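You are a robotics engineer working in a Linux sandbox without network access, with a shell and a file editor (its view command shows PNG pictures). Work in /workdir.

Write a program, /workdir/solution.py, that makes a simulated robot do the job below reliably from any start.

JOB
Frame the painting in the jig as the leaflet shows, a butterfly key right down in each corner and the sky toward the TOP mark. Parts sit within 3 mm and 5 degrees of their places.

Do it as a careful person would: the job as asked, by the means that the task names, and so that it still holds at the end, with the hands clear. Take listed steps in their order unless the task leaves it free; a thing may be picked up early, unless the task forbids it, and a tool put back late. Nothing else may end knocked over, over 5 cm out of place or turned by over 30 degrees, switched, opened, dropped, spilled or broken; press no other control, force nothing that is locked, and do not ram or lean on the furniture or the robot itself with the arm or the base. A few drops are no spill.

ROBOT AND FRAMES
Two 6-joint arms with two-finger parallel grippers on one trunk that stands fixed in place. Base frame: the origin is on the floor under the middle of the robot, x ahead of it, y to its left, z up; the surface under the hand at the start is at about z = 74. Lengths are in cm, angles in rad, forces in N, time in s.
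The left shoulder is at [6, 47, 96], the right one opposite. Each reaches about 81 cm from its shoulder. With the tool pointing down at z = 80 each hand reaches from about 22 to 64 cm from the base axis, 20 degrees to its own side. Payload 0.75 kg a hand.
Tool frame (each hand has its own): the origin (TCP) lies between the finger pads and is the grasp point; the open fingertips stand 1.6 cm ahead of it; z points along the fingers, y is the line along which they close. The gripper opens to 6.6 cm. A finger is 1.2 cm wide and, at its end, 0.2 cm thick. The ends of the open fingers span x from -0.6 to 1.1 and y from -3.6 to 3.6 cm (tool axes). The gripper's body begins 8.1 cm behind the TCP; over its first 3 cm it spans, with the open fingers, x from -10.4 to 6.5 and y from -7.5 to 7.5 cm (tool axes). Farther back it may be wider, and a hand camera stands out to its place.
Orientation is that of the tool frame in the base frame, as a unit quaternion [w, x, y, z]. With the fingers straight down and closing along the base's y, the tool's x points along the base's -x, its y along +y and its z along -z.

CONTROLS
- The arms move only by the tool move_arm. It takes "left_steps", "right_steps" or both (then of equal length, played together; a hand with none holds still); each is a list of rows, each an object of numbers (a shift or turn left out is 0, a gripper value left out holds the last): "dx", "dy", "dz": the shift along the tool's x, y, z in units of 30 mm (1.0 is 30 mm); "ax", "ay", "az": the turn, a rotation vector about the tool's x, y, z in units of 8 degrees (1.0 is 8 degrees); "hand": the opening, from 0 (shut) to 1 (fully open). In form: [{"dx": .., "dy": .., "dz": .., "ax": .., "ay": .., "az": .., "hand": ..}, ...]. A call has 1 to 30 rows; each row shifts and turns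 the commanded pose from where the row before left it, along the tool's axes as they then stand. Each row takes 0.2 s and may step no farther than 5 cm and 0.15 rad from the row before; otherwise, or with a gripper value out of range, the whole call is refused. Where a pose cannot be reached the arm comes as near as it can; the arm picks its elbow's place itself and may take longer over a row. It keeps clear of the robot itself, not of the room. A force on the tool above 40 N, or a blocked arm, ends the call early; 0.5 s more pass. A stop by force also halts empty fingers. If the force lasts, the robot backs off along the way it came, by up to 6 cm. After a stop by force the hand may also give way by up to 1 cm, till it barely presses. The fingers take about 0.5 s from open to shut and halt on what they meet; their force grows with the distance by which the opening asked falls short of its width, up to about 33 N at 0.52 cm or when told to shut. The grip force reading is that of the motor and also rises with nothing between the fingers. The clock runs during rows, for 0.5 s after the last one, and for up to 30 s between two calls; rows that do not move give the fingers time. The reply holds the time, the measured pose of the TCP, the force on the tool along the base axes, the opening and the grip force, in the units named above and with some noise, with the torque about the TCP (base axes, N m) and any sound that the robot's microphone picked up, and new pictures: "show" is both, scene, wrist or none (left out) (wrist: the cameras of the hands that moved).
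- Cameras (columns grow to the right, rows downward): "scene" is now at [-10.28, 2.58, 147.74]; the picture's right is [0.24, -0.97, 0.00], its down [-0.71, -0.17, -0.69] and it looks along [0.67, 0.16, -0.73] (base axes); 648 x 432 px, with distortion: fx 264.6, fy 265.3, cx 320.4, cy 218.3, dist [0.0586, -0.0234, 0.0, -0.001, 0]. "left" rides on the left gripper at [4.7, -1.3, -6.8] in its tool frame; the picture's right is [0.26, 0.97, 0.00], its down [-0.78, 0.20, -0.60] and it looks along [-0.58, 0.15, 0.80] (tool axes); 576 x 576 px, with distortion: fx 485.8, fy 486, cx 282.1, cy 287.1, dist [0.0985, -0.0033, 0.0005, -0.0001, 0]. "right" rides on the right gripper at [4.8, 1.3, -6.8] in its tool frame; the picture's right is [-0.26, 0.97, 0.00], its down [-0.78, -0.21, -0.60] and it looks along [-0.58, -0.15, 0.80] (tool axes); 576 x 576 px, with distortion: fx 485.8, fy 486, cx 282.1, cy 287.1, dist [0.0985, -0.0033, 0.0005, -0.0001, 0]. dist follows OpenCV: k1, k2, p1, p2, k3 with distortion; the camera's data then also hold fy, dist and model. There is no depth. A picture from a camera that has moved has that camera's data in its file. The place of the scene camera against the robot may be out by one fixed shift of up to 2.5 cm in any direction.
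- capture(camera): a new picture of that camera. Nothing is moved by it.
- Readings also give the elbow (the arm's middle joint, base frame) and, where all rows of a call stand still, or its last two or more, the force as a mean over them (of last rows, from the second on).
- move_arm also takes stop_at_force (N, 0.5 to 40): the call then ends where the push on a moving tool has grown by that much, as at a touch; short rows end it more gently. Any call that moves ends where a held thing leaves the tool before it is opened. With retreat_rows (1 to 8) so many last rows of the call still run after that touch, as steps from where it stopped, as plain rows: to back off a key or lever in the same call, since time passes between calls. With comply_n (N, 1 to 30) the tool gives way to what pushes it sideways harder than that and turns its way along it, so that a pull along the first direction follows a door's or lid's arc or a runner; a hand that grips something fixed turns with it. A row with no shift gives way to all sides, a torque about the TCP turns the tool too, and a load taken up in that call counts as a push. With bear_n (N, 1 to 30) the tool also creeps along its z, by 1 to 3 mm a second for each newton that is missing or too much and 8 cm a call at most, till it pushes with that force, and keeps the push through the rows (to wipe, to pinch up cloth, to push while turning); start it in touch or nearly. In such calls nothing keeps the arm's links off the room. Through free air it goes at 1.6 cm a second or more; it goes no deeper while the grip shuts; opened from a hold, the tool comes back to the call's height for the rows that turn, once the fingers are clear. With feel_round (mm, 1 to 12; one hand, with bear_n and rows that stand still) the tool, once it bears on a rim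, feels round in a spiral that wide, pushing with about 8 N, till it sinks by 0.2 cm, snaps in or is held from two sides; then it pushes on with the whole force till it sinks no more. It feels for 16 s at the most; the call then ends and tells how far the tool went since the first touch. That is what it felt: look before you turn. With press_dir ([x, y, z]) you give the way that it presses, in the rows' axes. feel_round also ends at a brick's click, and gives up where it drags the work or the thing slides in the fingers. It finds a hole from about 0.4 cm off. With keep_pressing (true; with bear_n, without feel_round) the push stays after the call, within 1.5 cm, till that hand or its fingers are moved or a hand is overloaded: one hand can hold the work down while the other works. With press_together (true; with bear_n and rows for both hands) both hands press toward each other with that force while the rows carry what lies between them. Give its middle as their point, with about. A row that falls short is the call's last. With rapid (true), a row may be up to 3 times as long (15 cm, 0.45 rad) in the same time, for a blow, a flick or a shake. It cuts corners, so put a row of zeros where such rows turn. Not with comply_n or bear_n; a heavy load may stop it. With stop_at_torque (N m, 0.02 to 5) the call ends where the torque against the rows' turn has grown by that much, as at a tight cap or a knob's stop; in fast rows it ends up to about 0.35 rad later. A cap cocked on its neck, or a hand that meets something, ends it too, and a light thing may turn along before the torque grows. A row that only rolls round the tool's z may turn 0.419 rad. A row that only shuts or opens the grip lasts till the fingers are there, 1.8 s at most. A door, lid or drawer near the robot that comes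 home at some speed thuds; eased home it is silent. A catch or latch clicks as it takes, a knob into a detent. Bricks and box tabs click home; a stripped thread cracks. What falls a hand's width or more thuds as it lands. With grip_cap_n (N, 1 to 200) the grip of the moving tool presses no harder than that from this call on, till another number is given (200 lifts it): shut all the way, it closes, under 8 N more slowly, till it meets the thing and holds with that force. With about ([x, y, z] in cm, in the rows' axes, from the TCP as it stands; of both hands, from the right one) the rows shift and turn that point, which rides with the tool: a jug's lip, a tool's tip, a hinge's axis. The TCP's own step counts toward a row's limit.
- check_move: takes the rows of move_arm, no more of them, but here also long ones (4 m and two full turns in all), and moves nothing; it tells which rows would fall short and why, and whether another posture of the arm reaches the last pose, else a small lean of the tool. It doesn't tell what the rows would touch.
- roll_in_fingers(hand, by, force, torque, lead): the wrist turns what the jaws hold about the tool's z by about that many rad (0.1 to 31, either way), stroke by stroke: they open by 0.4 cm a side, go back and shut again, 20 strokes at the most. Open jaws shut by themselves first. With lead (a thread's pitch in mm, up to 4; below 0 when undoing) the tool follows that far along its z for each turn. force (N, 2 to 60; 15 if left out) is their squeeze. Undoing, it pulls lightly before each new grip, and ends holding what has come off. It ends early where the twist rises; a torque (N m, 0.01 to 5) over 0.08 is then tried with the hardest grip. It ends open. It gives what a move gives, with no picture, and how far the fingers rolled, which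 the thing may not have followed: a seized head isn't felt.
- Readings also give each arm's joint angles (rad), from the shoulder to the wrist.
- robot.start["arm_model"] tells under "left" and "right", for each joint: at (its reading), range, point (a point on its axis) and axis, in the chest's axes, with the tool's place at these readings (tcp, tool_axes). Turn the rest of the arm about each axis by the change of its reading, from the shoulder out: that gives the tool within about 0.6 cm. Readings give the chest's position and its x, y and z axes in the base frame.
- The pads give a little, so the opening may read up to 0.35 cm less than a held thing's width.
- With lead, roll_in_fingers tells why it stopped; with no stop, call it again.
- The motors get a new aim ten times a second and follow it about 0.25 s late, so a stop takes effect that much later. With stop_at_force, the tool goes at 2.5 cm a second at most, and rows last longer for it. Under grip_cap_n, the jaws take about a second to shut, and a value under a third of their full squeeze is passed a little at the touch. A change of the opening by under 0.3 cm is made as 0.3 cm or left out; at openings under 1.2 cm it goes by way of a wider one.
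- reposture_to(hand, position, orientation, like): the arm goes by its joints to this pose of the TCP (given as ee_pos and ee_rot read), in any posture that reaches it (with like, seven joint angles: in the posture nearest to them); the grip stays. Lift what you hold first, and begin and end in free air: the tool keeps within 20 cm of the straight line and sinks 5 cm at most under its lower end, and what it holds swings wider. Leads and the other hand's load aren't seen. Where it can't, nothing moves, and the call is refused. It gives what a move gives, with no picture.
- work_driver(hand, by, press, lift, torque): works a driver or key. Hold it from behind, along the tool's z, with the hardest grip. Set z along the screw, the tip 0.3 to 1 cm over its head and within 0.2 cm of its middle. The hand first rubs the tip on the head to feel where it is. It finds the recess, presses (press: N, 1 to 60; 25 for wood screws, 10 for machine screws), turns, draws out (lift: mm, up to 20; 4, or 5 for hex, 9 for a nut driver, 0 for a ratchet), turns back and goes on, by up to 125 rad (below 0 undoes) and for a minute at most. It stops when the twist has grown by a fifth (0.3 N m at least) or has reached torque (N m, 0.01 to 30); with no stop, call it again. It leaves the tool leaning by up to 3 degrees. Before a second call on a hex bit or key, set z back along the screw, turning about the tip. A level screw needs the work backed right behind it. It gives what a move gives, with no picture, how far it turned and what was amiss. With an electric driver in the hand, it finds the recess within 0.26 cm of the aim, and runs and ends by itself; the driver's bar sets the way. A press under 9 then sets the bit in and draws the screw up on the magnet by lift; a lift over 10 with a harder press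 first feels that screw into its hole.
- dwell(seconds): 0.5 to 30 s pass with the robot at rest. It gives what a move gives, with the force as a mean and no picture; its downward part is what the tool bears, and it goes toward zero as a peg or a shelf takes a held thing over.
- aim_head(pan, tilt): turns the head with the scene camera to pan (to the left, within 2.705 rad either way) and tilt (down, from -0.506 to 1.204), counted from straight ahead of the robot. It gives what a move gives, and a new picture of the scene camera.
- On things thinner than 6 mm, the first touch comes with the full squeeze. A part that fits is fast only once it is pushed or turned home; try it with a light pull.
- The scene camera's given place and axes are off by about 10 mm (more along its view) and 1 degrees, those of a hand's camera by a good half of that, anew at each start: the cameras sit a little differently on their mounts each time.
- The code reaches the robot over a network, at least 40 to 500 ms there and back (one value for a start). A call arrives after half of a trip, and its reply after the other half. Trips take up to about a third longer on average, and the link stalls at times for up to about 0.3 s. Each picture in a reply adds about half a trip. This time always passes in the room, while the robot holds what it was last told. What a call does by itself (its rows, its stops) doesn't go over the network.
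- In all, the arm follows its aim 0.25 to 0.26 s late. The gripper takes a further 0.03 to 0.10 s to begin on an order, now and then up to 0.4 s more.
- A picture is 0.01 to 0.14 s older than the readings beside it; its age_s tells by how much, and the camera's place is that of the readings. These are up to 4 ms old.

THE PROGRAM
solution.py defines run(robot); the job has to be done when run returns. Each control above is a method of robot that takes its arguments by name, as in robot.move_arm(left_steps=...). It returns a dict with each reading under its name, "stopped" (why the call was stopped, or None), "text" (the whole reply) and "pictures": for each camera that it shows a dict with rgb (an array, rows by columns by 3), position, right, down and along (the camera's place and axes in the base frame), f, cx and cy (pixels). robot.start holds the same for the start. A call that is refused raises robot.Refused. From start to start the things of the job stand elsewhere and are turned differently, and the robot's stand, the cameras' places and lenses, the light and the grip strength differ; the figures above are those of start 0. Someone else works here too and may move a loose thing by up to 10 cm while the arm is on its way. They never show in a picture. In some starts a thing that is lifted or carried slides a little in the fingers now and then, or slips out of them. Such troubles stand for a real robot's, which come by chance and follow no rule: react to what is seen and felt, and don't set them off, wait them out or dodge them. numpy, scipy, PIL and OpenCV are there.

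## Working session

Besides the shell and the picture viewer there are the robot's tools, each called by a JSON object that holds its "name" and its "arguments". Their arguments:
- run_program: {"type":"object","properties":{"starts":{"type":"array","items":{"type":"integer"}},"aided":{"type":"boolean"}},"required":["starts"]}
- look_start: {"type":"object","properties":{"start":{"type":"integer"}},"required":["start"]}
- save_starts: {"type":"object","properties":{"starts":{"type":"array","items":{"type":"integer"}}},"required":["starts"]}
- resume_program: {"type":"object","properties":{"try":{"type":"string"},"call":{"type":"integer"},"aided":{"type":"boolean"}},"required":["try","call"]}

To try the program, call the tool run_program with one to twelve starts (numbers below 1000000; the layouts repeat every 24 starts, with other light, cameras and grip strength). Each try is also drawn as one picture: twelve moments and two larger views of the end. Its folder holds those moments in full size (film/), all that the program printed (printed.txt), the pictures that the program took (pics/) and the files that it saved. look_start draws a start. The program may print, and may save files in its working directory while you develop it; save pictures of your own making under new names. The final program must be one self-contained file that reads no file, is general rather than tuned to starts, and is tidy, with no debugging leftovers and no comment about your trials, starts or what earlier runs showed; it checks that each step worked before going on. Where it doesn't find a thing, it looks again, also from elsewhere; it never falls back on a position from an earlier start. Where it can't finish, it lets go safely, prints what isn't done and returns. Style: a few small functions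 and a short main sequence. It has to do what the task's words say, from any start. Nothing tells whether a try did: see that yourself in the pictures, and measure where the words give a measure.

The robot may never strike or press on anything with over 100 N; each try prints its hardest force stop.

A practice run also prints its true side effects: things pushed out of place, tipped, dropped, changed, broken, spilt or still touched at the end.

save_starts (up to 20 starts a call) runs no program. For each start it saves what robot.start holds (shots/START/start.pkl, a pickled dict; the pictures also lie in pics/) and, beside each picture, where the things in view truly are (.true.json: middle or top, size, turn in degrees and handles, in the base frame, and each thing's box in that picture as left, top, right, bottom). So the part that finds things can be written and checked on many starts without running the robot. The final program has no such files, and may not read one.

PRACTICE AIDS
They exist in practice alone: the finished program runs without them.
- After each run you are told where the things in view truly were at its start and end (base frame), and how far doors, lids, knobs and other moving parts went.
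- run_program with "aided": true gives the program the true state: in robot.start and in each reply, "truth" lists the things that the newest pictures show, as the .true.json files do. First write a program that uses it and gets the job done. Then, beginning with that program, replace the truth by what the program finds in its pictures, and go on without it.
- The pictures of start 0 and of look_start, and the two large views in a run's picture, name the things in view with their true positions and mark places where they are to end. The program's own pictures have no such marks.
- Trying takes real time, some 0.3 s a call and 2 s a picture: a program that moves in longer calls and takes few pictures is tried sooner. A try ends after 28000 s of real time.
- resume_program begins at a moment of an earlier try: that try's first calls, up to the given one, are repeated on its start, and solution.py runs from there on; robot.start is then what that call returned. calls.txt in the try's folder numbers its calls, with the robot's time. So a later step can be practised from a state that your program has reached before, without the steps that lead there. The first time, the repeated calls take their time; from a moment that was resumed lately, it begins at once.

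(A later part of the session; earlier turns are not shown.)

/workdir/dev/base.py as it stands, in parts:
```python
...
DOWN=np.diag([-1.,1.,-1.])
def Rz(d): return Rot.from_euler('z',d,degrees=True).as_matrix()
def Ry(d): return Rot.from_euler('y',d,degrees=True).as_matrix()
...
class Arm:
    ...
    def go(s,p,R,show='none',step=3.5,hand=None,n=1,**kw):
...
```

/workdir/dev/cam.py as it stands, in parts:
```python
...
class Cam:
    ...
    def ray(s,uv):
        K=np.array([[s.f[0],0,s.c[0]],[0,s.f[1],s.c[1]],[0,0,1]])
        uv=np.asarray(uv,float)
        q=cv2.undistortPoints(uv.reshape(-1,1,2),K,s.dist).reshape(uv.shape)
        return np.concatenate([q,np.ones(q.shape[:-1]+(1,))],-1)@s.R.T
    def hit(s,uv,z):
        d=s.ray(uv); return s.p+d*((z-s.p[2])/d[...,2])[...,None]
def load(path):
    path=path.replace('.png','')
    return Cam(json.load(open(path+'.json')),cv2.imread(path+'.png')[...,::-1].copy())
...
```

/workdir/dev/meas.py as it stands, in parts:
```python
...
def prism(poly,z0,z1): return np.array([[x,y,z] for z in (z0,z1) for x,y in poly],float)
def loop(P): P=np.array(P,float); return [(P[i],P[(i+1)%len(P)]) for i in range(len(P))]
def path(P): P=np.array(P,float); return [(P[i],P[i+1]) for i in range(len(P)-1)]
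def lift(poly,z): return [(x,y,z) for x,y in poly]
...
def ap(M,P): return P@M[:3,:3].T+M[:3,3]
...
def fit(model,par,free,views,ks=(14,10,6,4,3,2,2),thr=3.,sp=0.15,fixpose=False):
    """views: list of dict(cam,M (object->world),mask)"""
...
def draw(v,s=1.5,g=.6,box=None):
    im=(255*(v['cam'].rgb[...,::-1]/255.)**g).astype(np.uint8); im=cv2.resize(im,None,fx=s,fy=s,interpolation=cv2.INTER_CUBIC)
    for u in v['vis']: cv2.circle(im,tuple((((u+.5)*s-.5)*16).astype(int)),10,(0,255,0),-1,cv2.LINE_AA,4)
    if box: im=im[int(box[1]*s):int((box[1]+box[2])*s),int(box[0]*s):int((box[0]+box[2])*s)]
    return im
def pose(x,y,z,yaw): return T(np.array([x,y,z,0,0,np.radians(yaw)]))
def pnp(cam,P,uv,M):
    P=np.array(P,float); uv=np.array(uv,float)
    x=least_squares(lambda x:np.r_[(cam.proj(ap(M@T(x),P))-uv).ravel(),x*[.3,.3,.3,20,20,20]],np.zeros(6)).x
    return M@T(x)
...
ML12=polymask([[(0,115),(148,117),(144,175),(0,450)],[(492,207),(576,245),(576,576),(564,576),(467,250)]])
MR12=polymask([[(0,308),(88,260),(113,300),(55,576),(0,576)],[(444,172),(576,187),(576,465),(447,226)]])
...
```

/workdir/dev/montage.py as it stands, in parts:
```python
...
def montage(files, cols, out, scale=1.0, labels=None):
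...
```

View /workdir/dev/m.png

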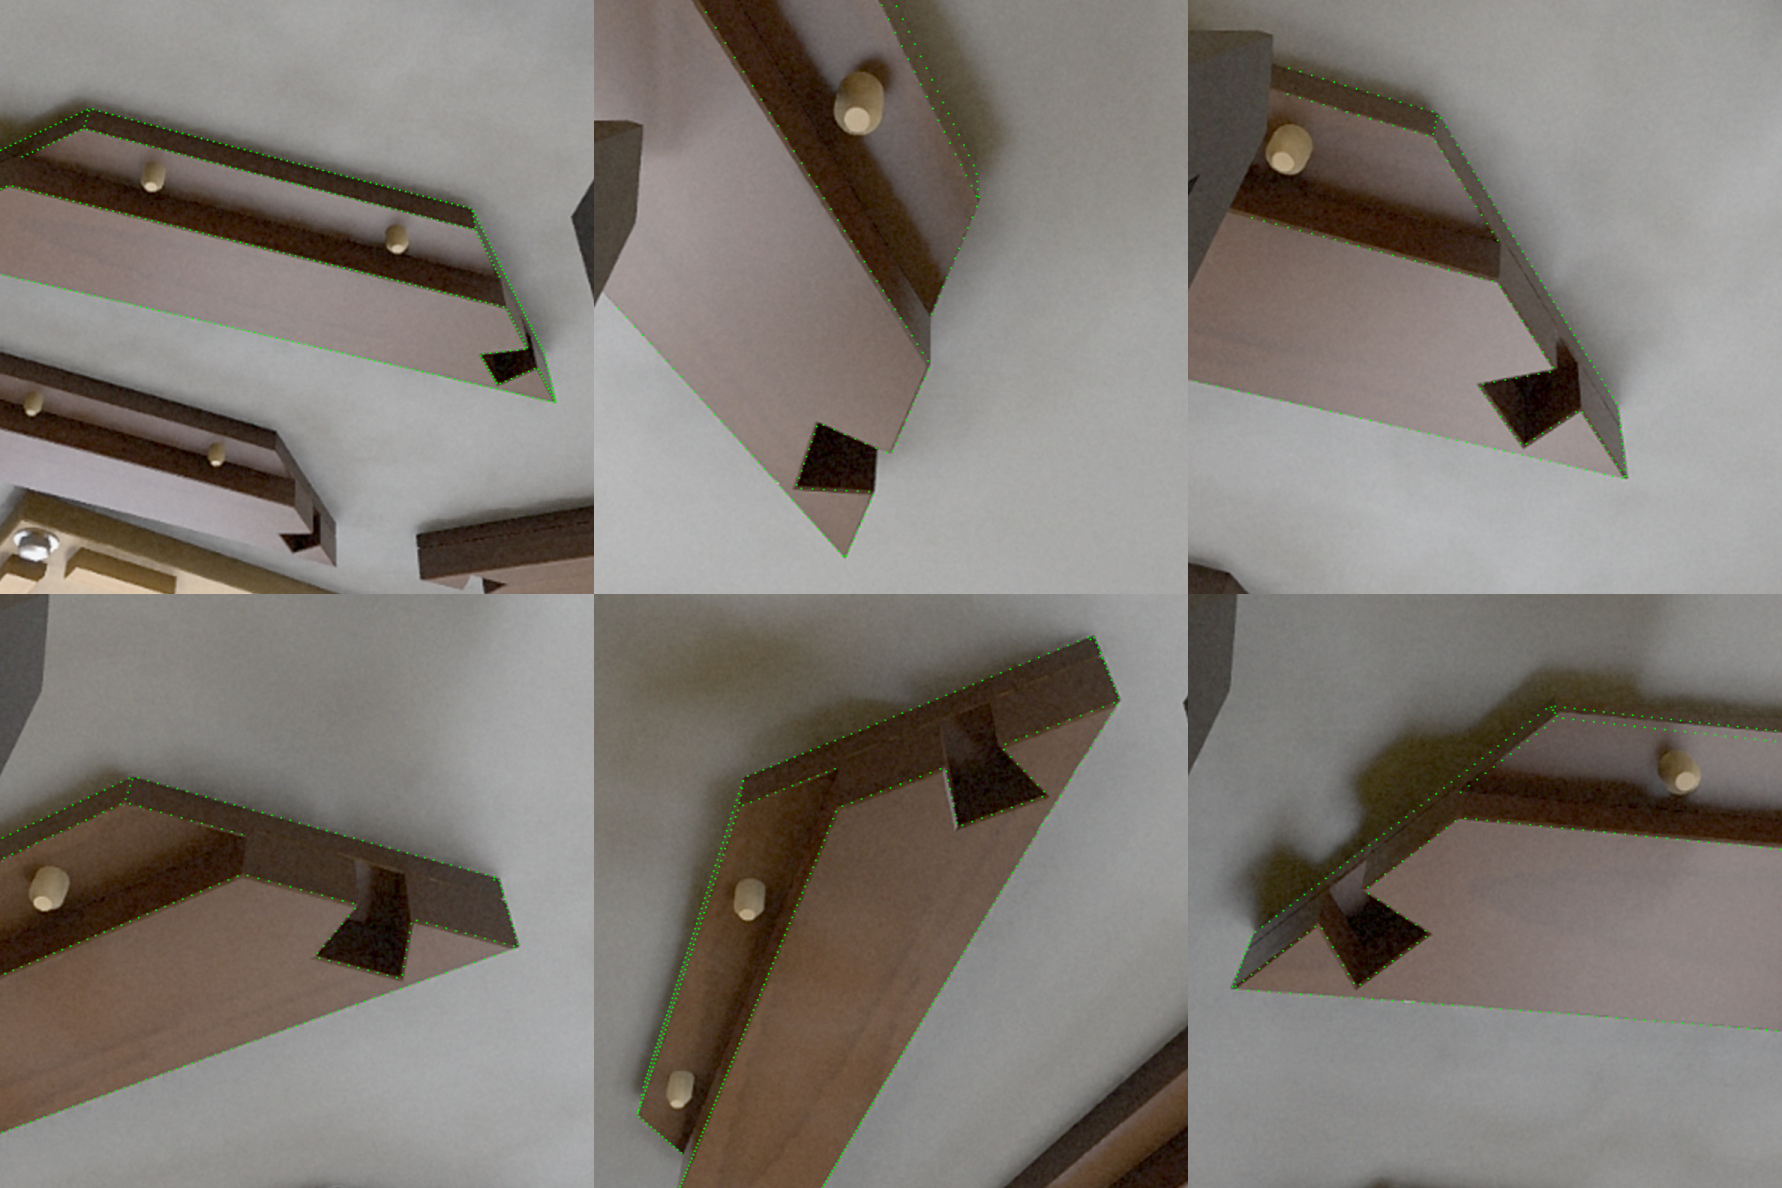

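```bash
cd /workdir/dev; cat >> meas.py <<'E'
def key(p,solids=True):
    def bow(i):
        d=p['d']-i; k=(p['b']-p['a'])/p['d']; a=p['a']-i*np.hypot(1,k); b=a+k*d
        return [(d,b),(0,a),(-d,b),(-d,-b),(0,-a),(d,-b)]
    E=loop(lift(bow(p['e']),p['H']))+loop(lift(bow(0),p['H']-p['e']))+loop(lift(bow(p['c']),0))+loop(lift(bow(0),p['ch']))
    for i in (0,2,3,5): E+=path([(*bow(p['c'])[i],0),(*bow(0)[i],p['ch']),(*bow(0)[i],p['H']-p['e'])])
    S=[]
    if solids:
        for ii in ([0,1,4,5],[1,2,3,4]):
            S.append(np.array([(*bow(o)[i],z) for i in ii for o,z in ((p['c'],0),(0,p['ch']),(0,p['H']-p['e']),(p['e'],p['H']))]))
    return E,S
def panel(p,solids=True):
    r=[(p['a'],p['b']),(-p['a'],p['b']),(-p['a'],-p['b']),(p['a'],-p['b'])]
    E=loop(lift(r,p['H']))+loop(lift(r,0))
    for q in r: E+=path([(*q,0),(*q,p['H'])])
    return E,[prism(r,0,p['H'])]
def jig(p,solids=True):
    r=[(p['far'],p['side']),(-p['near'],p['side']),(-p['near'],-p['side']),(p['far'],-p['side'])]
    E=loop(lift(r,0))+loop(lift(r,-p['T'])); S=[prism(r,-p['T'],0)]
    sec=[(p['h'],0),(p['h'],p['t']-p['cz']),(p['h']+p['cx'],p['t']),(p['h']+p['w'],p['t']),(p['h']+p['w'],0)]
    for k in range(4):
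        R=pose(0,0,0,90*k)
        for m in (1,-1):
            A,B=[ap(R,np.array([(x,m*y,z) for x,z in sec])) for y in (p['s0'],p['s1'])]
            E+=loop(A)+loop(B)+list(zip(A,B)); S.append(np.r_[A,B])
    E+=loop(lift([(p['l0'],p['lw']),(p['l1'],p['lw']),(p['l1'],-p['lw']),(p['l0'],-p['lw'])],0))
    return E,S
def tri(obs):
    A=0;b=0
    for v,uv in obs:
        Mi=np.linalg.inv(v['M']); o=ap(Mi,v['cam'].p); d=Mi[:3,:3]@v['cam'].ray(uv); d/=np.linalg.norm(d); Q=np.eye(3)-np.outer(d,d); A=A+Q; b=b+Q@o
    return np.linalg.solve(A,b)
E
python3 - <<'E'
from meas import *; from montage import montage; import pickle
np.set_printoptions(precision=3,suppress=True)
P='../runs/005_start12/pics/'
par,V=pickle.load(open('rail.pkl','rb'))
print('pin top',tri([(V[2],(249,103)),(V[3],(266.3,115.5)),(V[4],(152.3,189)),(V[5],(144,290)),(V[6],(225,366.5))]))
print('socket floor',tri([(V[5],(318,267)),(V[6],(332.5,262))]),'layer',tri([(V[5],(399,289)),(V[6],(421,224))]))
V=[]
t=[(1.08,.63,1.6),(-1.08,.63,1.6),(-1.08,-.63,1.6),(1.08,-.63,1.6)]
for f in ['063','065','067','070','072','075','077']:
    c=load(P+f+'_right'); M=pose(51.7,-26,74,60)
    rgb=c.rgb.astype(float); m=((rgb[...,0]-rgb[...,2])/(rgb.sum(2)+10)>.06); m[:,:200]=0; m[:,370:]=0; m[:235]=0; m[420:]=0
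    if f=='072': m[335:]=0
    uv=np.argwhere(m)[:,::-1]; uv=(np.percentile(uv,2,axis=0)+np.percentile(uv,98,axis=0))/2
    p=c.hit(uv,74.8); q=ap(M,np.array([0,0,.8])); d=c.ray(uv); d/=np.linalg.norm(d); p=c.p+d*np.linalg.norm(q-c.p)
    M[:3,3]+=p-q
    V.append(dict(cam=c,M=M,mask=MR12))
par=fit(key,dict(d=1.1,a=.37,b=.66,H=1.6,e=.04,c=.14,ch=.25),['a','b','d','e','c','ch'],V,ks=(8,6,4,3,2,1.5,1.5),sp=.06,thr=2)
for v in V:
    D=np.linalg.inv(pose(51.7,-26,74,60))@v['M']; print(np.round(D[:3,3],2),np.round(np.degrees(Rot.from_matrix(D[:3,:3]).as_rotvec()),2))
ims=[draw(v,4,g=1,box=(*(v['vis'].mean(0)-65).astype(int),130)) for v in V[1:]]
montage(ims,3,'m.png')
V=[]
J=pose(41.5,8,75,0)
par=dict(far=13,near=11,side=11,T=1,h=9.15,t=.8,cz=.3,cx=.3,w=1.2,s0=4.5,s1=8.5,l0=10.7,l1=12.5,lw=2.2)
c=load(P+'004_left')
for uv in [(361,6),(470,365),(192,477),(348,36),(456,361),(194,465),(292,412),(346,391),(352,410),(296,430),(248,77),(319,42),(329,68),(256,105)]: print(uv,c.hit(uv,75)-[41.5,8,75])
E
```

```text
pin top [2.986 3.648 1.319]
socket floor [7.304 1.785 0.694] layer [ 9.024 -0.009  0.55 ]
median 0.19285906403688155 {'d': 1.074, 'a': 0.352, 'b': 0.638, 'H': 1.6, 'e': 0.001, 'c': 0.158, 'ch': 0.309}
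[ 0.1  -0.49  0.48] [ 1.07  1.28 -3.19]
[-0.06 -0.32  0.83] [ 1.52 -2.94 -2.23]
[ 0.05 -0.44  0.92] [-1.14 -2.48 -3.01]
[-0.65 -0.8   0.92] [ 1.06 -0.58 -3.85]
[-0.31  0.7   0.64] [ 1.3  -1.55 -4.49]
[-0.27  0.02  0.67] [ 2.54 -0.68 -3.89]
[ 0.43 -0.36  0.91] [-0.01 -2.2  -3.32]
(361, 6) [-12.347  10.909   0.   ]
(470, 365) [11.844 10.307  0.   ]
(192, 477) [ 12.167 -12.546   0.   ]
(348, 36) [-11.433   9.876   0.   ]
(456, 361) [11.058  9.502  0.   ]
(194, 465) [ 11.14  -11.805   0.   ]
(292, 412) [ 9.965 -2.899  0.   ]
(346, 391) [10.005  1.45   0.   ]
(352, 410) [11.867  1.198  0.   ]
(296, 430) [11.695 -3.344  0.   ]
(248, 77) [-11.935   4.406   0.   ]
(319, 42) [-11.825   8.428   0.   ]
(329, 68) [-10.51    8.457   0.   ]
(256, 105) [-10.543   4.185   0.   ]
```

View /workdir/dev/m.png

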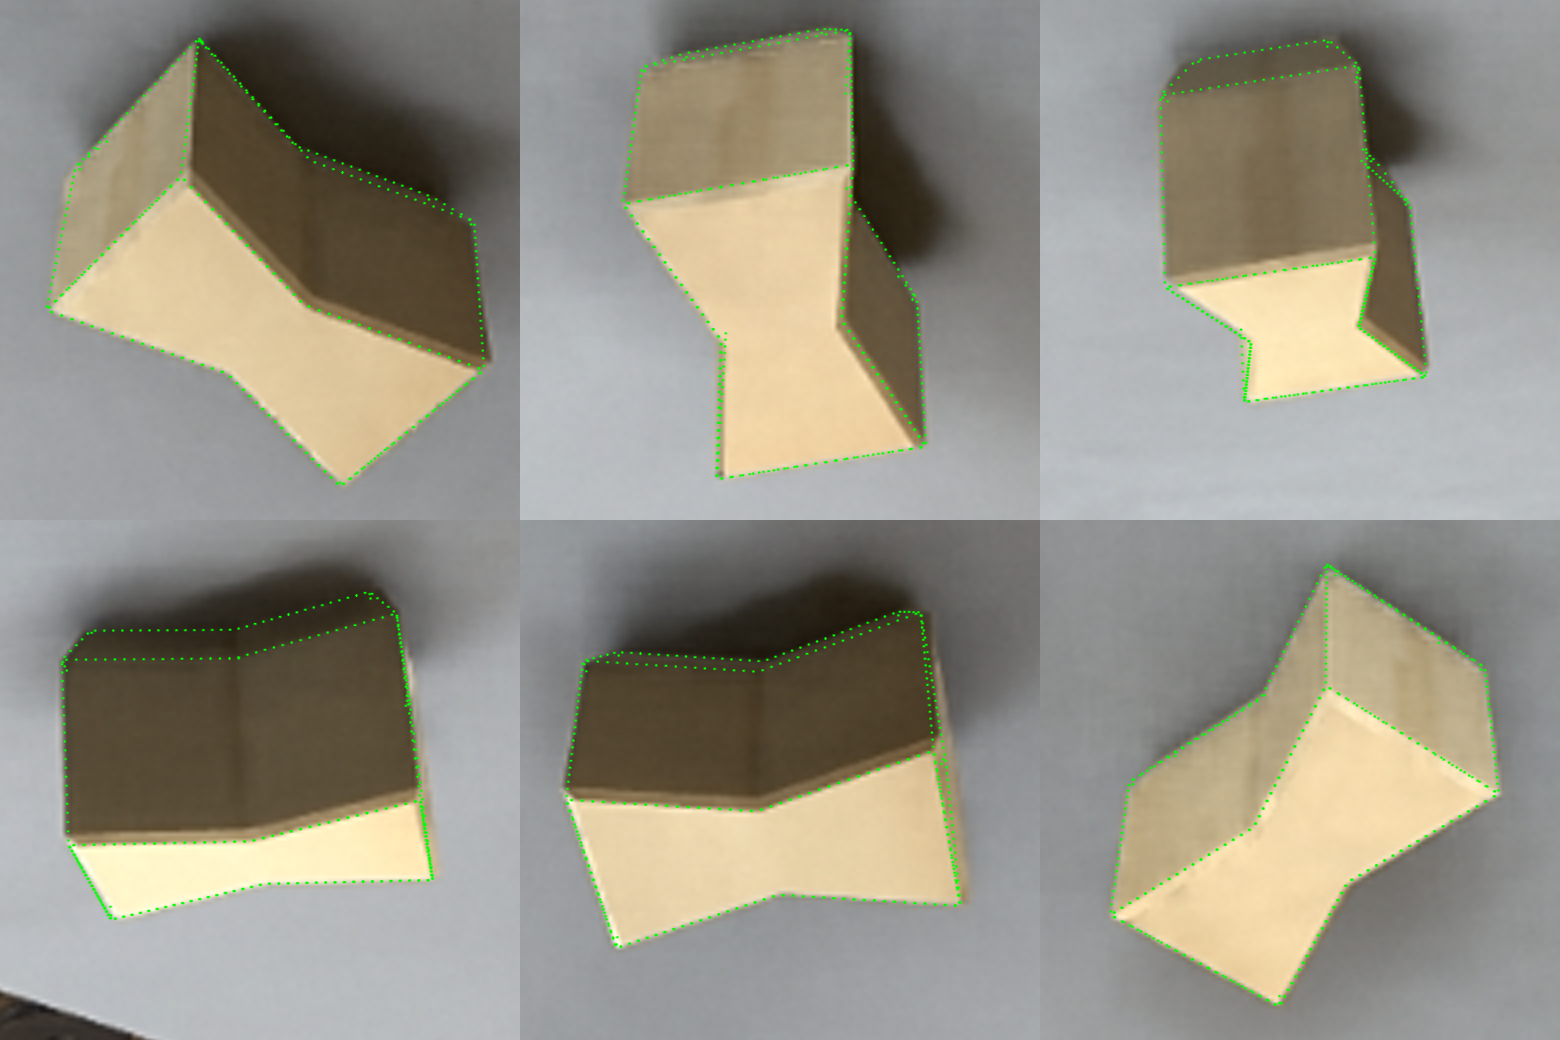

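```bash
cd /workdir/dev; python3 - <<'E'
from meas import *; from montage import montage; import pickle
np.set_printoptions(precision=3,suppress=True)
P='../runs/005_start12/pics/'
J=pose(40.2,7.2,75,0)
par=dict(far=13.2,near=11.2,side=11.2,T=1,h=9.15,t=.8,cz=.3,cx=.3,w=1.2,s0=4.5,s1=8.5,l0=11.1,l1=12.9,lw=2.25)
NL=(-11.2,11.2,0);FL=(13.2,11.2,0);FR=(13.2,-11.2,0);NR=(-11.2,-11.2,0)
bNL=(-10.3,10.3,.3);bFL=(12.3,10.3,.3);bFR=(12.3,-10.3,.3);bNR=(-10.3,-10.3,.3)
s=1728/1659
def q(x,y): return ((x*s)%576,(y*s)%576)
lab=(12,0,0)
D=[('004',[NL,FL,FR,lab],[(361,6),(470,365),(192,477),(322,411)]),('007',[bNL,bNR,bFR,lab],[q(609,12),q(595,379),q(931,447),q(1003,333)]),('009',[bNL,bFL,bFR,lab],[q(1655,102),q(1460,420),q(1146,378),q(1315,396)]),
('012',[bFR,lab,(-9.15,4.5,0),(-10.35,8.5,.8)],[q(207,949),q(330,924),q(209,662),q(305,570)]),('014',[NL,bNL,bFL],[q(863,587),q(843,650),q(1061,1073)]),('016',[FL,lab,(4.5,10.35,.8)],[q(1551,886),q(1266,959),q(1434,694)]),
('019',[bFR,(11.1,-2.25,0),(10.35,-4.5,.8)],[q(231,1484),q(439,1408),q(358,1439)]),('026',[FL,(4.5,10.35,.8),(10.35,4.5,.8)],[q(216,2071),q(433,1962),q(161,1907)]),('029',[NL,(-4.5,10.35,.8),(-10.35,8.5,.8)],[q(848,1680),q(945,1910),q(779,1742)]),('031',[FL,(4.5,10.35,.8),(11.1,2.25,0)],[q(1554,2003),q(1426,1784),q(1294,2104)]),('036',[NL,FL,bNR],[(160,416),(448,511),(86,525)])]
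V=[]
for f,pts,uv in D:
    c=load(P+f+'_left'); V.append(dict(cam=c,M=pnp(c,pts,uv,J),mask=ML12))
par=fit(jig,par,[k for k in par if k!='h'],V,ks=(8,6,6,5,4,3,3,2,2),thr=2.5,sp=.2)
for v in V:
    D=np.linalg.inv(J)@v['M']; print(np.round(D[:3,3],2),np.round(np.degrees(Rot.from_matrix(D[:3,:3]).as_rotvec()),2))
montage([draw(V[i],1.5,g=1) for i in (0,4,5,6)],2,'m.png')
pickle.dump((par,V),open('jig.pkl','wb'))
V=[]
for f,uv in [('080',[(192,166),(349,136),(398,460),(245,475)]),('082',[(92,300),(157,170),(487,335),(374,409)])]:
    c=load(P+f+'_right'); V.append(dict(cam=c,M=pnp(c,[(2.9,-5.95,2),(-2.9,-5.95,2),(-2.9,5.95,2),(2.9,5.95,2)],uv,pose(32.5,-25,74,-44)),mask=MR12))
fit(panel,dict(a=2.9,b=5.95,H=2.),['a','H'],V)
for v in V:
    D=np.linalg.inv(pose(32.5,-25,74,-44))@v['M']; print(np.round(D[:3,3],2),np.round(np.degrees(Rot.from_matrix(D[:3,:3]).as_rotvec()),2))
E
```

```text
median 0.1464669642874405 {'far': 12.926, 'near': 11.131, 'side': 11.136, 'T': 1.208, 'h': 9.15, 't': 0.795, 'cz': 0.304, 'cx': 0.221, 'w': 1.427, 's0': 4.597, 's1': 8.602, 'l0': 11.035, 'l1': 12.421, 'lw': 2.189}
[-0.23  0.28  0.47] [-1.94 -0.75 -1.42]
[0.27 0.75 0.42] [-1.08 -0.76 -1.68]
[-0.6   0.1   0.35] [-1.92 -1.05 -1.49]
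[-0.51  0.47  0.6 ] [-1.57 -0.99 -2.06]
[-0.5   0.72  0.29] [-1.31  0.7  -1.67]
[-0.45  1.24  0.46] [-0.96 -0.63 -1.4 ]
[-1.14  0.72  1.01] [0.86 0.3  1.69]
[-0.84  0.33  0.18] [-1.57 -2.18 -1.21]
[-0.44  0.89  0.68] [-2.45 -0.56 -1.24]
[0.67 0.49 1.68] [-3.5  -2.85 -1.09]
[-0.43  1.29  0.22] [ 0.22 -1.22 -1.48]
median 0.09931960080045996 {'a': 2.927, 'b': 5.95, 'H': 2.007}
[0.36 0.79 0.2 ] [ 2.89 -2.02 -3.11]
[ 0.06 -0.21  0.68] [ 1.76  0.18 -3.53]
```

View /workdir/dev/m.png

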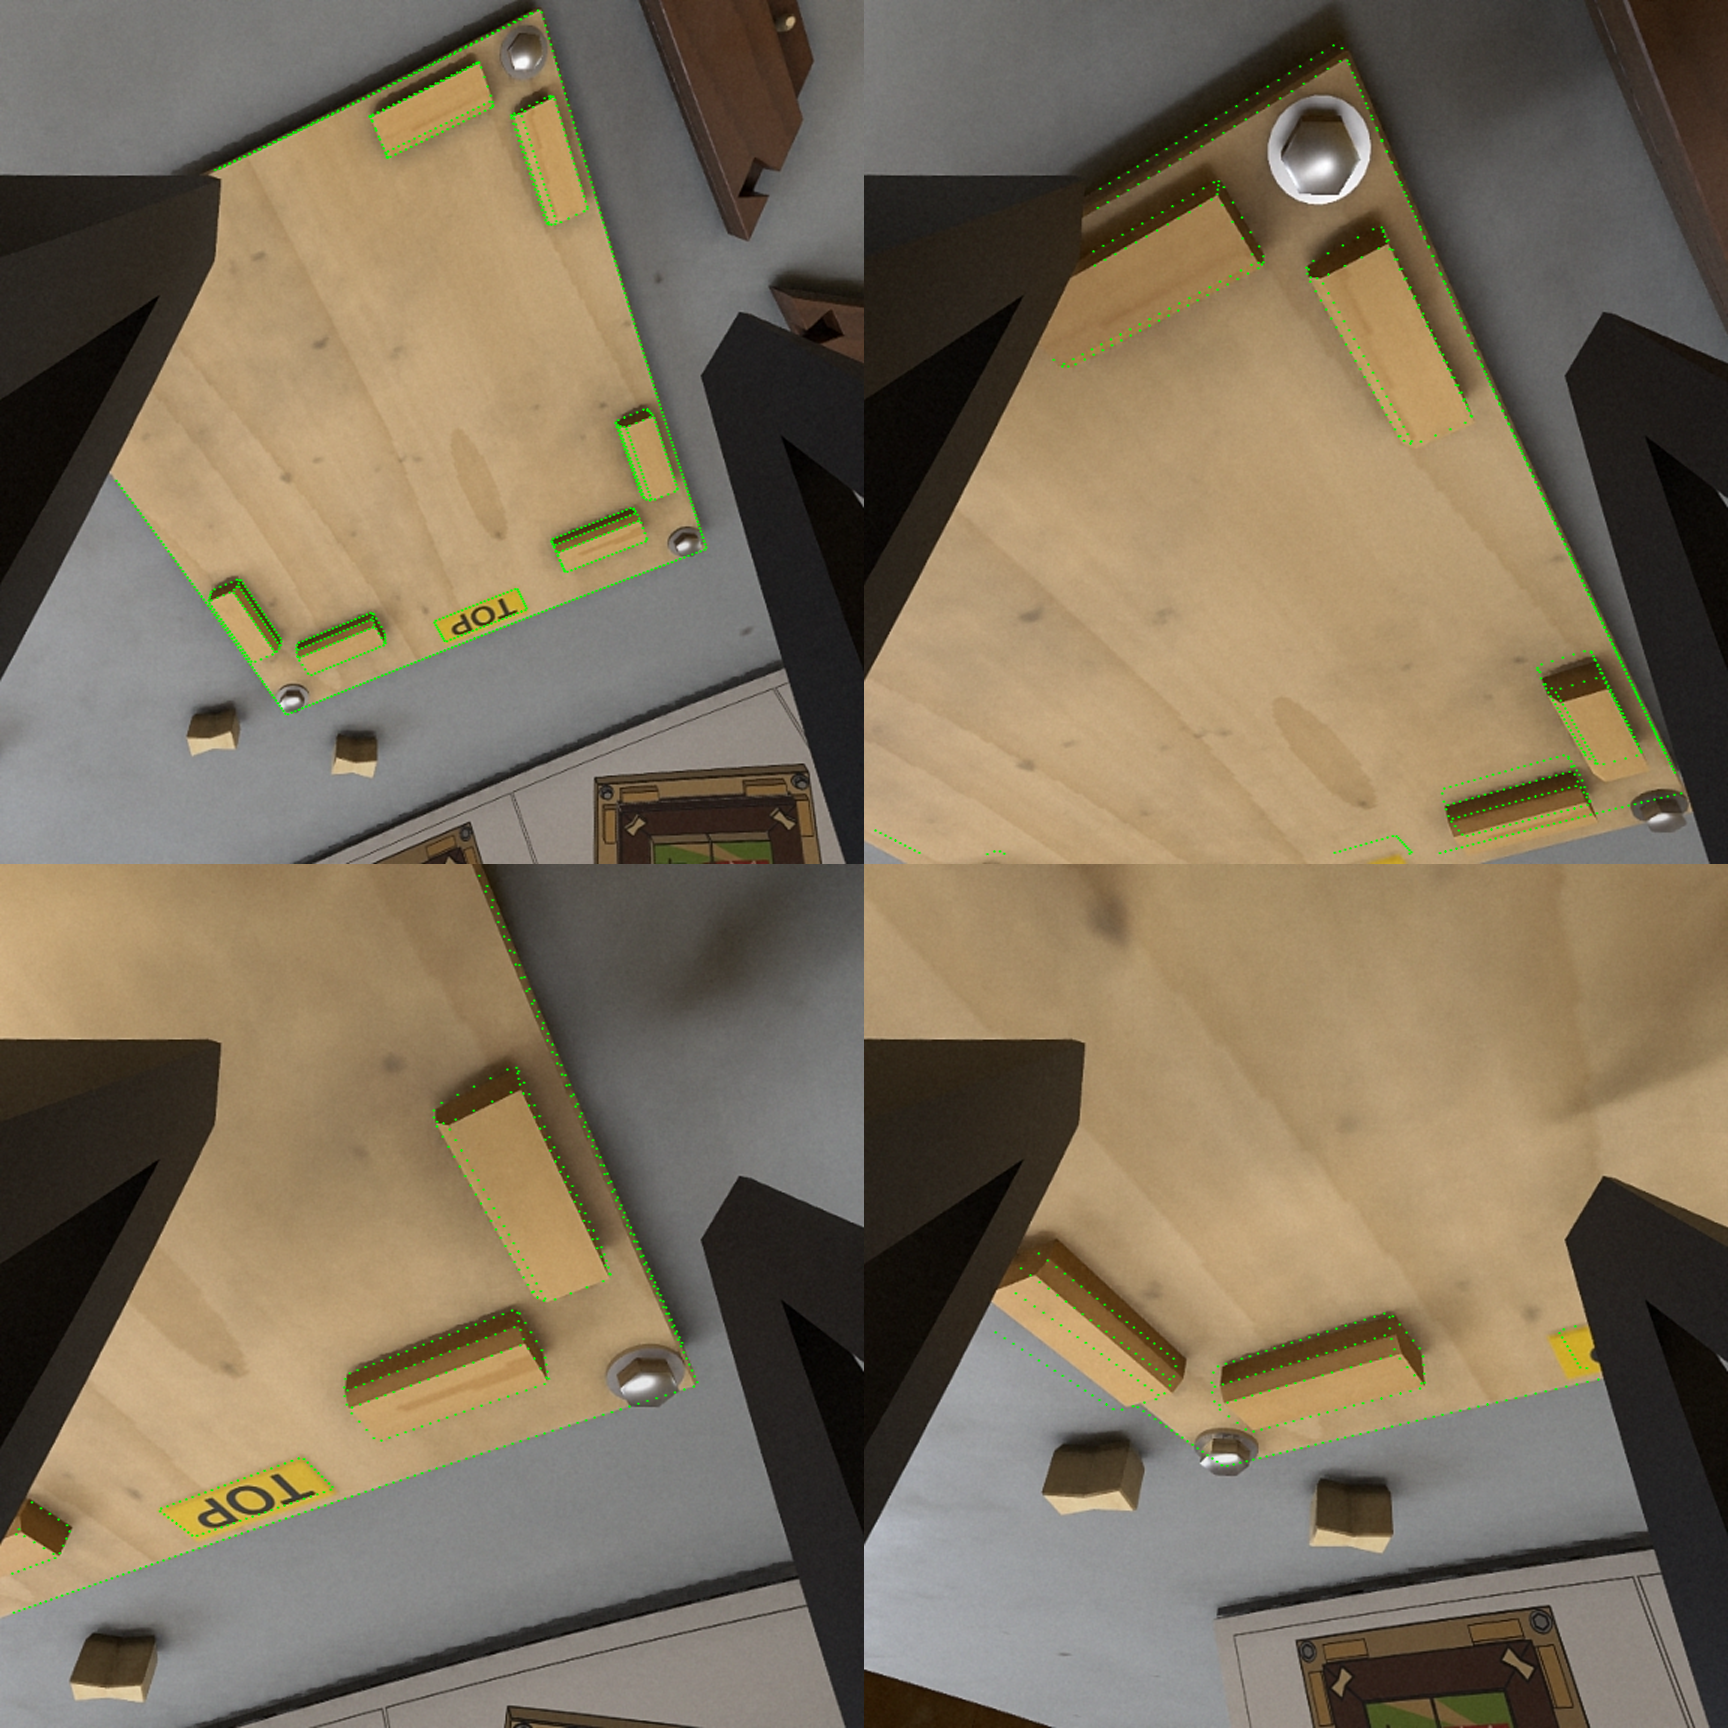

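```bash
cd /workdir; cat dev/base.py > solution.py; cat >> solution.py <<'E'
LOG=[]
def tool(head,tilt):
    return Rz(head)@Ry(-tilt)@DOWN
def log(tag,A,r):
    r=dict(r); r['tag']=tag; r['side']=A.side; r['cmd']=(A.cp.copy(),A.cR.copy()); LOG.append(r)
def view(A,target,dist,head,tilt,tag='jig'):
    R=tool(head,tilt); s=1 if A.side=='left' else -1
    cam=np.array([4.75,-1.3*s,-6.8]); along=np.array([-.58,.15*s,.8])
    p=np.array(target)-R@(cam+along*dist)
    r=A.go(p,R,show='wrist',n=2); log(tag,A,r); return r
def run(robot):
    L,R=Arm(robot,'left'),Arm(robot,'right')
    J=np.array([41.5,8,75.2])
    L.go([30,45,100],DOWN)
    R.go([58,-20,88],tool(0,0))
    for h in (1,.75,.5,.25,0.1,0):
        log('finger',R,R.go(R.cp,R.cR,hand=h,n=6,show='wrist'))
    L.go([52,38,88],tool(-20,-20))
    for h in (1,.75,.5,.25,0.1,0):
        log('finger',L,L.go(L.cp,L.cR,hand=h,n=6,show='wrist'))
    L.go(L.cp,L.cR,hand=1,n=3); R.go(R.cp,R.cR,hand=1,n=3)
    L.go([35,15,92],tool(-90,50))
    for h in (0,45,90):
        R.go([38,-14,88],tool(h,0)); log('grip',L,robot.capture(camera='left'))
    R.go([38,-14,88],tool(0,0),hand=0); log('grip',L,robot.capture(camera='left'))
    R.go([35,-45,100],DOWN,hand=1)
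    for A,s in ((L,1),(R,-1)):
        for d,h,tl in [(30,-45,-20),(28,-90,-10),(28,0,-10),(26,-45,15),(26,-135,-20),(26,45,-20),(22,-45,-35),(22,-45,0),(22,-80,20),(22,-10,20)]:
            view(A,J+[0,-2*(s<0),0],d,h*s,tl)
        view(A,J+[0,-2*(s<0),0],24,-45*s,-5)
        for ax in range(3):
            for d in (.2,.2,.2,-.2,-.2,-.2,-.2,-.2):
                log('step',A,A.go(A.cp+np.eye(3)[ax]*d,A.cR,show='wrist'))
        A.go([35,45*s,100],DOWN)
    pickle.dump(LOG,open('log.pkl','wb'))
E
```

```text
(no output)
```

{"name": "run_program", "arguments": {"starts": [12,36], "aided": true}}

```text
start 12: the program ran to its end; ended at 148 s after 99 calls; force stops 0; side effects: none; picture: runs/006_start12/film.png
truly, at the start (base frame, cm): walnut rail middle [30.1, 24.8, 74.9], turned 8.0 degrees; butterfly key middle [57.7, -1.5, 74.8], turned 54.0 degrees; walnut rail middle [29.5, 35.1, 74.9], turned 14.0 degrees; butterfly key middle [48.6, -18.4, 74.8], turned -110.0 degrees; walnut rail middle [36.3, 47.3, 74.9], turned 5.0 degrees; butterfly key middle [52.7, -7.0, 74.8], turned 71.0 degrees; walnut rail middle [49.0, 31.3, 74.9], turned -124.0 degrees; butterfly key middle [51.7, -26.0, 74.8], turned 60.0 degrees; barn panel middle [32.5, -25.0, 75.0], turned -44.0 degrees; spruce panel middle [34.6, -12.6, 75.0], turned -102.0 degrees; floor slat middle [30.7, 54.3, 74.7], turned -1.0 degrees; floor slat middle [30.7, 60.9, 74.7], turned 1.0 degrees; carrier end middle [46.0, 60.5, 81.5], turned -180.0 degrees; floor slat middle [30.7, 67.5, 74.7], turned 0.0 degrees
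truly, at the end (base frame, cm): walnut rail middle [30.1, 24.8, 74.9], turned 8.0 degrees; butterfly key middle [57.7, -1.5, 74.8], turned 54.0 degrees; walnut rail middle [29.5, 35.1, 74.9], turned 14.0 degrees; butterfly key middle [48.6, -18.4, 74.8], turned -110.0 degrees; walnut rail middle [36.3, 47.3, 74.9], turned 5.0 degrees; butterfly key middle [52.7, -7.0, 74.8], turned 71.0 degrees; walnut rail middle [49.0, 31.3, 74.9], turned -124.0 degrees; butterfly key middle [51.7, -26.0, 74.8], turned 60.0 degrees; barn panel middle [32.5, -25.0, 75.0], turned -44.0 degrees; spruce panel middle [34.6, -12.6, 75.0], turned -102.0 degrees; frame leaflet middle [73.1, 10.5, 87.3], turned -87.0 degrees; soccer ball middle [68.9, 47.4, 84.2], turned -95.0 degrees; blue bench tray middle [70.2, 46.2, 75.1], turned -87.0 degrees
 1.93 88.35] err [  8.6  -10.04   0.78] rot [-28.75 -24.68  99.14] F [-1.0, -0.8, 0.6] None 129.2
right cmd [34.38  1.93 88.35] err [ 8.81 -9.97  0.77] rot [-28.66 -24.93  99.25] F [0.3, 1.4, -0.7] None 130.0
right cmd [34.18  1.93 88.35] err [  8.91 -10.03   0.62] rot [-28.64 -24.63  99.42] F [1.3, 2.7, 0.5] None 130.9
right cmd [33.98  1.93 88.35] err [  9.04 -10.2    0.38] rot [-28.57 -24.45  99.58] F [2.7, 3.4, -0.5] None 131.7
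right cmd [33.78  1.93 88.35] err [  9.22 -10.4    0.16] rot [-28.69 -24.21  99.7 ] F [2.6, 4.9, -1.8] None 132.6
right cmd [33.78  2.13 88.35] err [  9.15 -10.76  -0.08] rot [-28.87 -23.85 100.07] F [3.3, 5.7, -0.6] None 133.5
right cmd [33.78  2.33 88.35] err [  9.09 -11.06  -0.13] rot [-28.85 -23.84  99.96] F [2.6, 4.7, -2.6] None 134.3
right cmd [33.78  2.53 88.35] err [  9.04 -11.37  -0.26] rot [-28.87 -23.7   99.74] F [2.6, 4.8, -1.6] None 135.2
right cmd [33.78  2.33 88.35] err [  9.04 -11.17  -0.25] rot [-28.84 -23.83  99.85] F [2.1, 2.8, -1.8] None 136.1
right cmd [33.78  2.13 88.35] err [  9.01 -11.    -0.26] rot [-28.78 -23.66 100.12] F [-0.3, 1.0, -1.9] None 136.9
right cmd [33.78  1.93 88.35] err [  9.08 -10.73  -0.1 ] rot [-28.78 -23.66 100.12] F [-0.6, -0.6, -1.1] None 137.8
right cmd [33.78  1.73 88.35] err [  9.29 -10.49   0.13] rot [-28.79 -23.67  99.98] F [-0.9, -1.5, -1.3] None 138.7
right cmd [33.78  1.53 88.35] err [  9.37 -10.21   0.32] rot [-28.85 -23.84  99.96] F [-2.3, -2.2, -2.7] None 139.6
right cmd [33.78  1.53 88.55] err [  9.35 -10.25   0.13] rot [-28.79 -23.67  99.98] F [-0.3, -0.5, -2.6] None 140.4
right cmd [33.78  1.53 88.75] err [  9.34 -10.27  -0.04] rot [-28.81 -23.53 100.02] F [0.1, 1.9, -2.2] None 141.3
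right cmd [33.78  1.53 88.95] err [  9.3  -10.33  -0.14] rot [-28.85 -23.4   99.91] F [1.2, 1.0, -2.2] None 142.2
right cmd [33.78  1.53 88.75] err [  9.31 -10.3    0.09] rot [-28.88 -23.42  99.87] F [-0.1, 0.9, -2.4] None 143.1
right cmd [33.78  1.53 88.55] err [  9.32 -10.26   0.3 ] rot [-28.72 -23.79  99.87] F [-0.7, -0.2, -0.8] None 143.9
right cmd [33.78  1.53 88.35] err [  9.41 -10.21   0.53] rot [-28.69 -23.92  99.97] F [-1.7, -2.4, -0.4] None 144.8
right cmd [33.78  1.53 88.15] err [  9.49 -10.21   0.78] rot [-28.7  -24.21  99.95] F [-2.5, -2.5, 0.6] None 145.7
right cmd [33.78  1.53 87.95] err [  9.66 -10.21   1.03] rot [-28.65 -24.33  99.95] F [-1.9, -2.6, 0.2] None 146.6
right cmd [ 35. -45. 100.] err [19.54 40.42  1.45] rot [-40.94 -17.48 126.61] F [-4.8, -4.7, -0.6] None 148.3

start 36: the program ran to its end; ended at 150 s after 99 calls; force stops 0; side effects: none; picture: runs/006_start36/film.png
truly, at the start (base frame, cm): walnut rail middle [30.1, 24.8, 74.9], turned 8.0 degrees; butterfly key middle [57.7, -1.5, 74.8], turned 54.0 degrees; walnut rail middle [29.5, 35.1, 74.9], turned 14.0 degrees; butterfly key middle [48.6, -18.4, 74.8], turned -110.0 degrees; walnut rail middle [36.3, 47.3, 74.9], turned 5.0 degrees; butterfly key middle [52.7, -7.0, 74.8], turned 71.0 degrees; walnut rail middle [49.0, 31.3, 74.9], turned -124.0 degrees; butterfly key middle [51.7, -26.0, 74.8], turned 60.0 degrees; barn panel middle [32.5, -25.0, 75.0], turned -44.0 degrees; spruce panel middle [34.6, -12.6, 75.0], turned -102.0 degrees; floor slat middle [30.7, 54.3, 74.7], turned -1.0 degrees; carrier end middle [46.0, 60.5, 81.5], turned -180.0 degrees; floor slat middle [30.7, 60.9, 74.7], turned 1.0 degrees; floor slat middle [30.7, 67.5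, 74.7], turned 0.0 degrees
truly, at the end (base frame, cm): walnut rail middle [30.1, 24.8, 74.9], turned 8.0 degrees; butterfly key middle [57.7, -1.5, 74.8], turned 54.0 degrees; walnut rail middle [29.5, 35.1, 74.9], turned 14.0 degrees; butterfly key middle [48.6, -18.4, 74.8], turned -110.0 degrees; walnut rail middle [36.3, 47.3, 74.9], turned 5.0 degrees; butterfly key middle [52.7, -7.0, 74.8], turned 71.0 degrees; walnut rail middle [49.0, 31.3, 74.9], turned -124.0 degrees; butterfly key middle [51.7, -26.0, 74.8], turned 60.0 degrees; barn panel middle [32.5, -25.0, 75.0], turned -44.0 degrees; spruce panel middle [34.6, -12.6, 75.0], turned -102.0 degrees; frame leaflet middle [73.1, 10.5, 87.3], turned -87.0 degrees; soccer ball middle [68.9, 47.4, 84.2], turned -95.0 degrees; blue bench tray middle [70.2, 46.2, 75.1], turned -87.0 degrees
1.93 88.35] err [  8.59 -10.19   0.64] rot [-28.78 -24.67 100.84] F [-0.1, -0.6, 0.0] None 129.9
right cmd [34.38  1.93 88.35] err [  8.78 -10.11   0.64] rot [-28.66 -24.89 100.98] F [0.5, 2.1, 0.5] None 130.8
right cmd [34.18  1.93 88.35] err [  8.94 -10.14   0.52] rot [-28.68 -24.9  101.09] F [1.7, 2.6, 0.1] None 131.7
right cmd [33.98  1.93 88.35] err [  9.07 -10.26   0.32] rot [-28.54 -24.56 101.28] F [1.7, 4.2, 0.0] None 132.6
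right cmd [33.78  1.93 88.35] err [  9.22 -10.4    0.18] rot [-28.62 -24.44 101.39] F [3.2, 4.2, -0.4] None 133.4
right cmd [33.78  2.13 88.35] err [  9.13 -10.79  -0.1 ] rot [-28.74 -24.05 101.43] F [3.3, 4.3, -0.4] None 134.3
right cmd [33.78  2.33 88.35] err [  9.07 -11.15  -0.25] rot [-28.79 -23.93 101.44] F [3.0, 4.9, -0.9] None 135.2
right cmd [33.78  2.53 88.35] err [  8.99 -11.46  -0.36] rot [-28.78 -23.92 101.33] F [2.0, 4.9, -1.2] None 136.1
right cmd [33.78  2.33 88.35] err [  8.99 -11.26  -0.35] rot [-28.78 -23.92 101.33] F [1.9, 2.5, -1.8] None 137.0
right cmd [33.78  2.13 88.35] err [  8.97 -11.09  -0.35] rot [-28.78 -23.64 101.46] F [-1.0, -0.4, -1.9] None 137.9
right cmd [33.78  1.93 88.35] err [  9.02 -10.85  -0.28] rot [-28.75 -23.77 101.57] F [-1.4, -1.2, -2.3] None 138.8
right cmd [33.78  1.73 88.35] err [  9.25 -10.58  -0.  ] rot [-28.74 -24.05 101.43] F [-1.4, -2.7, -1.2] None 139.6
right cmd [33.78  1.53 88.35] err [  9.38 -10.29   0.25] rot [-28.74 -24.05 101.43] F [-1.6, -1.1, -0.3] None 140.5
right cmd [33.78  1.53 88.55] err [  9.38 -10.33   0.07] rot [-28.78 -23.92 101.33] F [-0.1, -0.2, -1.9] None 141.4
right cmd [33.78  1.53 88.75] err [  9.39 -10.34  -0.1 ] rot [-28.71 -23.75 101.35] F [0.8, 2.5, -2.5] None 142.3
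right cmd [33.78  1.53 88.95] err [  9.39 -10.39  -0.09] rot [-28.77 -23.93 101.07] F [1.7, 3.3, -1.4] None 143.2
right cmd [33.78  1.53 88.75] err [  9.39 -10.4    0.12] rot [-28.77 -23.93 101.07] F [0.1, 0.4, -1.2] None 144.1
right cmd [33.78  1.53 88.55] err [  9.4  -10.34   0.35] rot [-28.68 -24.18 101.18] F [0.3, -0.1, -0.4] None 144.9
right cmd [33.78  1.53 88.35] err [  9.44 -10.26   0.55] rot [-28.46 -24.38 101.19] F [-1.2, -1.4, -0.6] None 145.8
right cmd [33.78  1.53 88.15] err [  9.48 -10.24   0.78] rot [-28.58 -24.42 101.17] F [-2.6, -2.8, -0.2] None 146.7
right cmd [33.78  1.53 87.95] err [  9.61 -10.19   0.96] rot [-28.49 -24.68 101.28] F [-3.4, -3.5, 0.3] None 147.6
right cmd [ 35. -45. 100.] err [19.39 40.73  0.9 ] rot [-40.62 -17.24 127.54] F [-4.3, -4.7, -0.6] None 149.7
```

```bash
cd /workdir; ls runs; du -sh runs; df -h . | tail -1
```

```text
002_start1
004_start0
005_start12
006_start12
006_start36
314M	runs
/dev/vda        252G  1.8G   80G   3% /
```

```bash
cd /workdir/dev; python3 - <<'E'
import pickle; from montage import montage
L=pickle.load(open('../runs/006_start12/log.pkl','rb'))
g=lambda r:(255*(r['pictures'][r['side']]['rgb'][...,::-1]/255.)**.6).astype('uint8')
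sel=[r for r in L if r['tag']=='grip']+[L[i] for i in (0,2,4,5,6,8,10,11)]
montage([g(r) for r in sel],4,'m.png',.85,[r['side']+str(r[r['side']+'_finger_gap']) for r in sel])
print([ (r['left_finger_gap'],r['right_finger_gap'],r['left_finger_force'],r['right_finger_force']) for r in L[:12]])
E
```

```text
Traceback (most recent call last):
  File "<stdin>", line 5, in <module>
KeyError: 'left_finger_gap'
```

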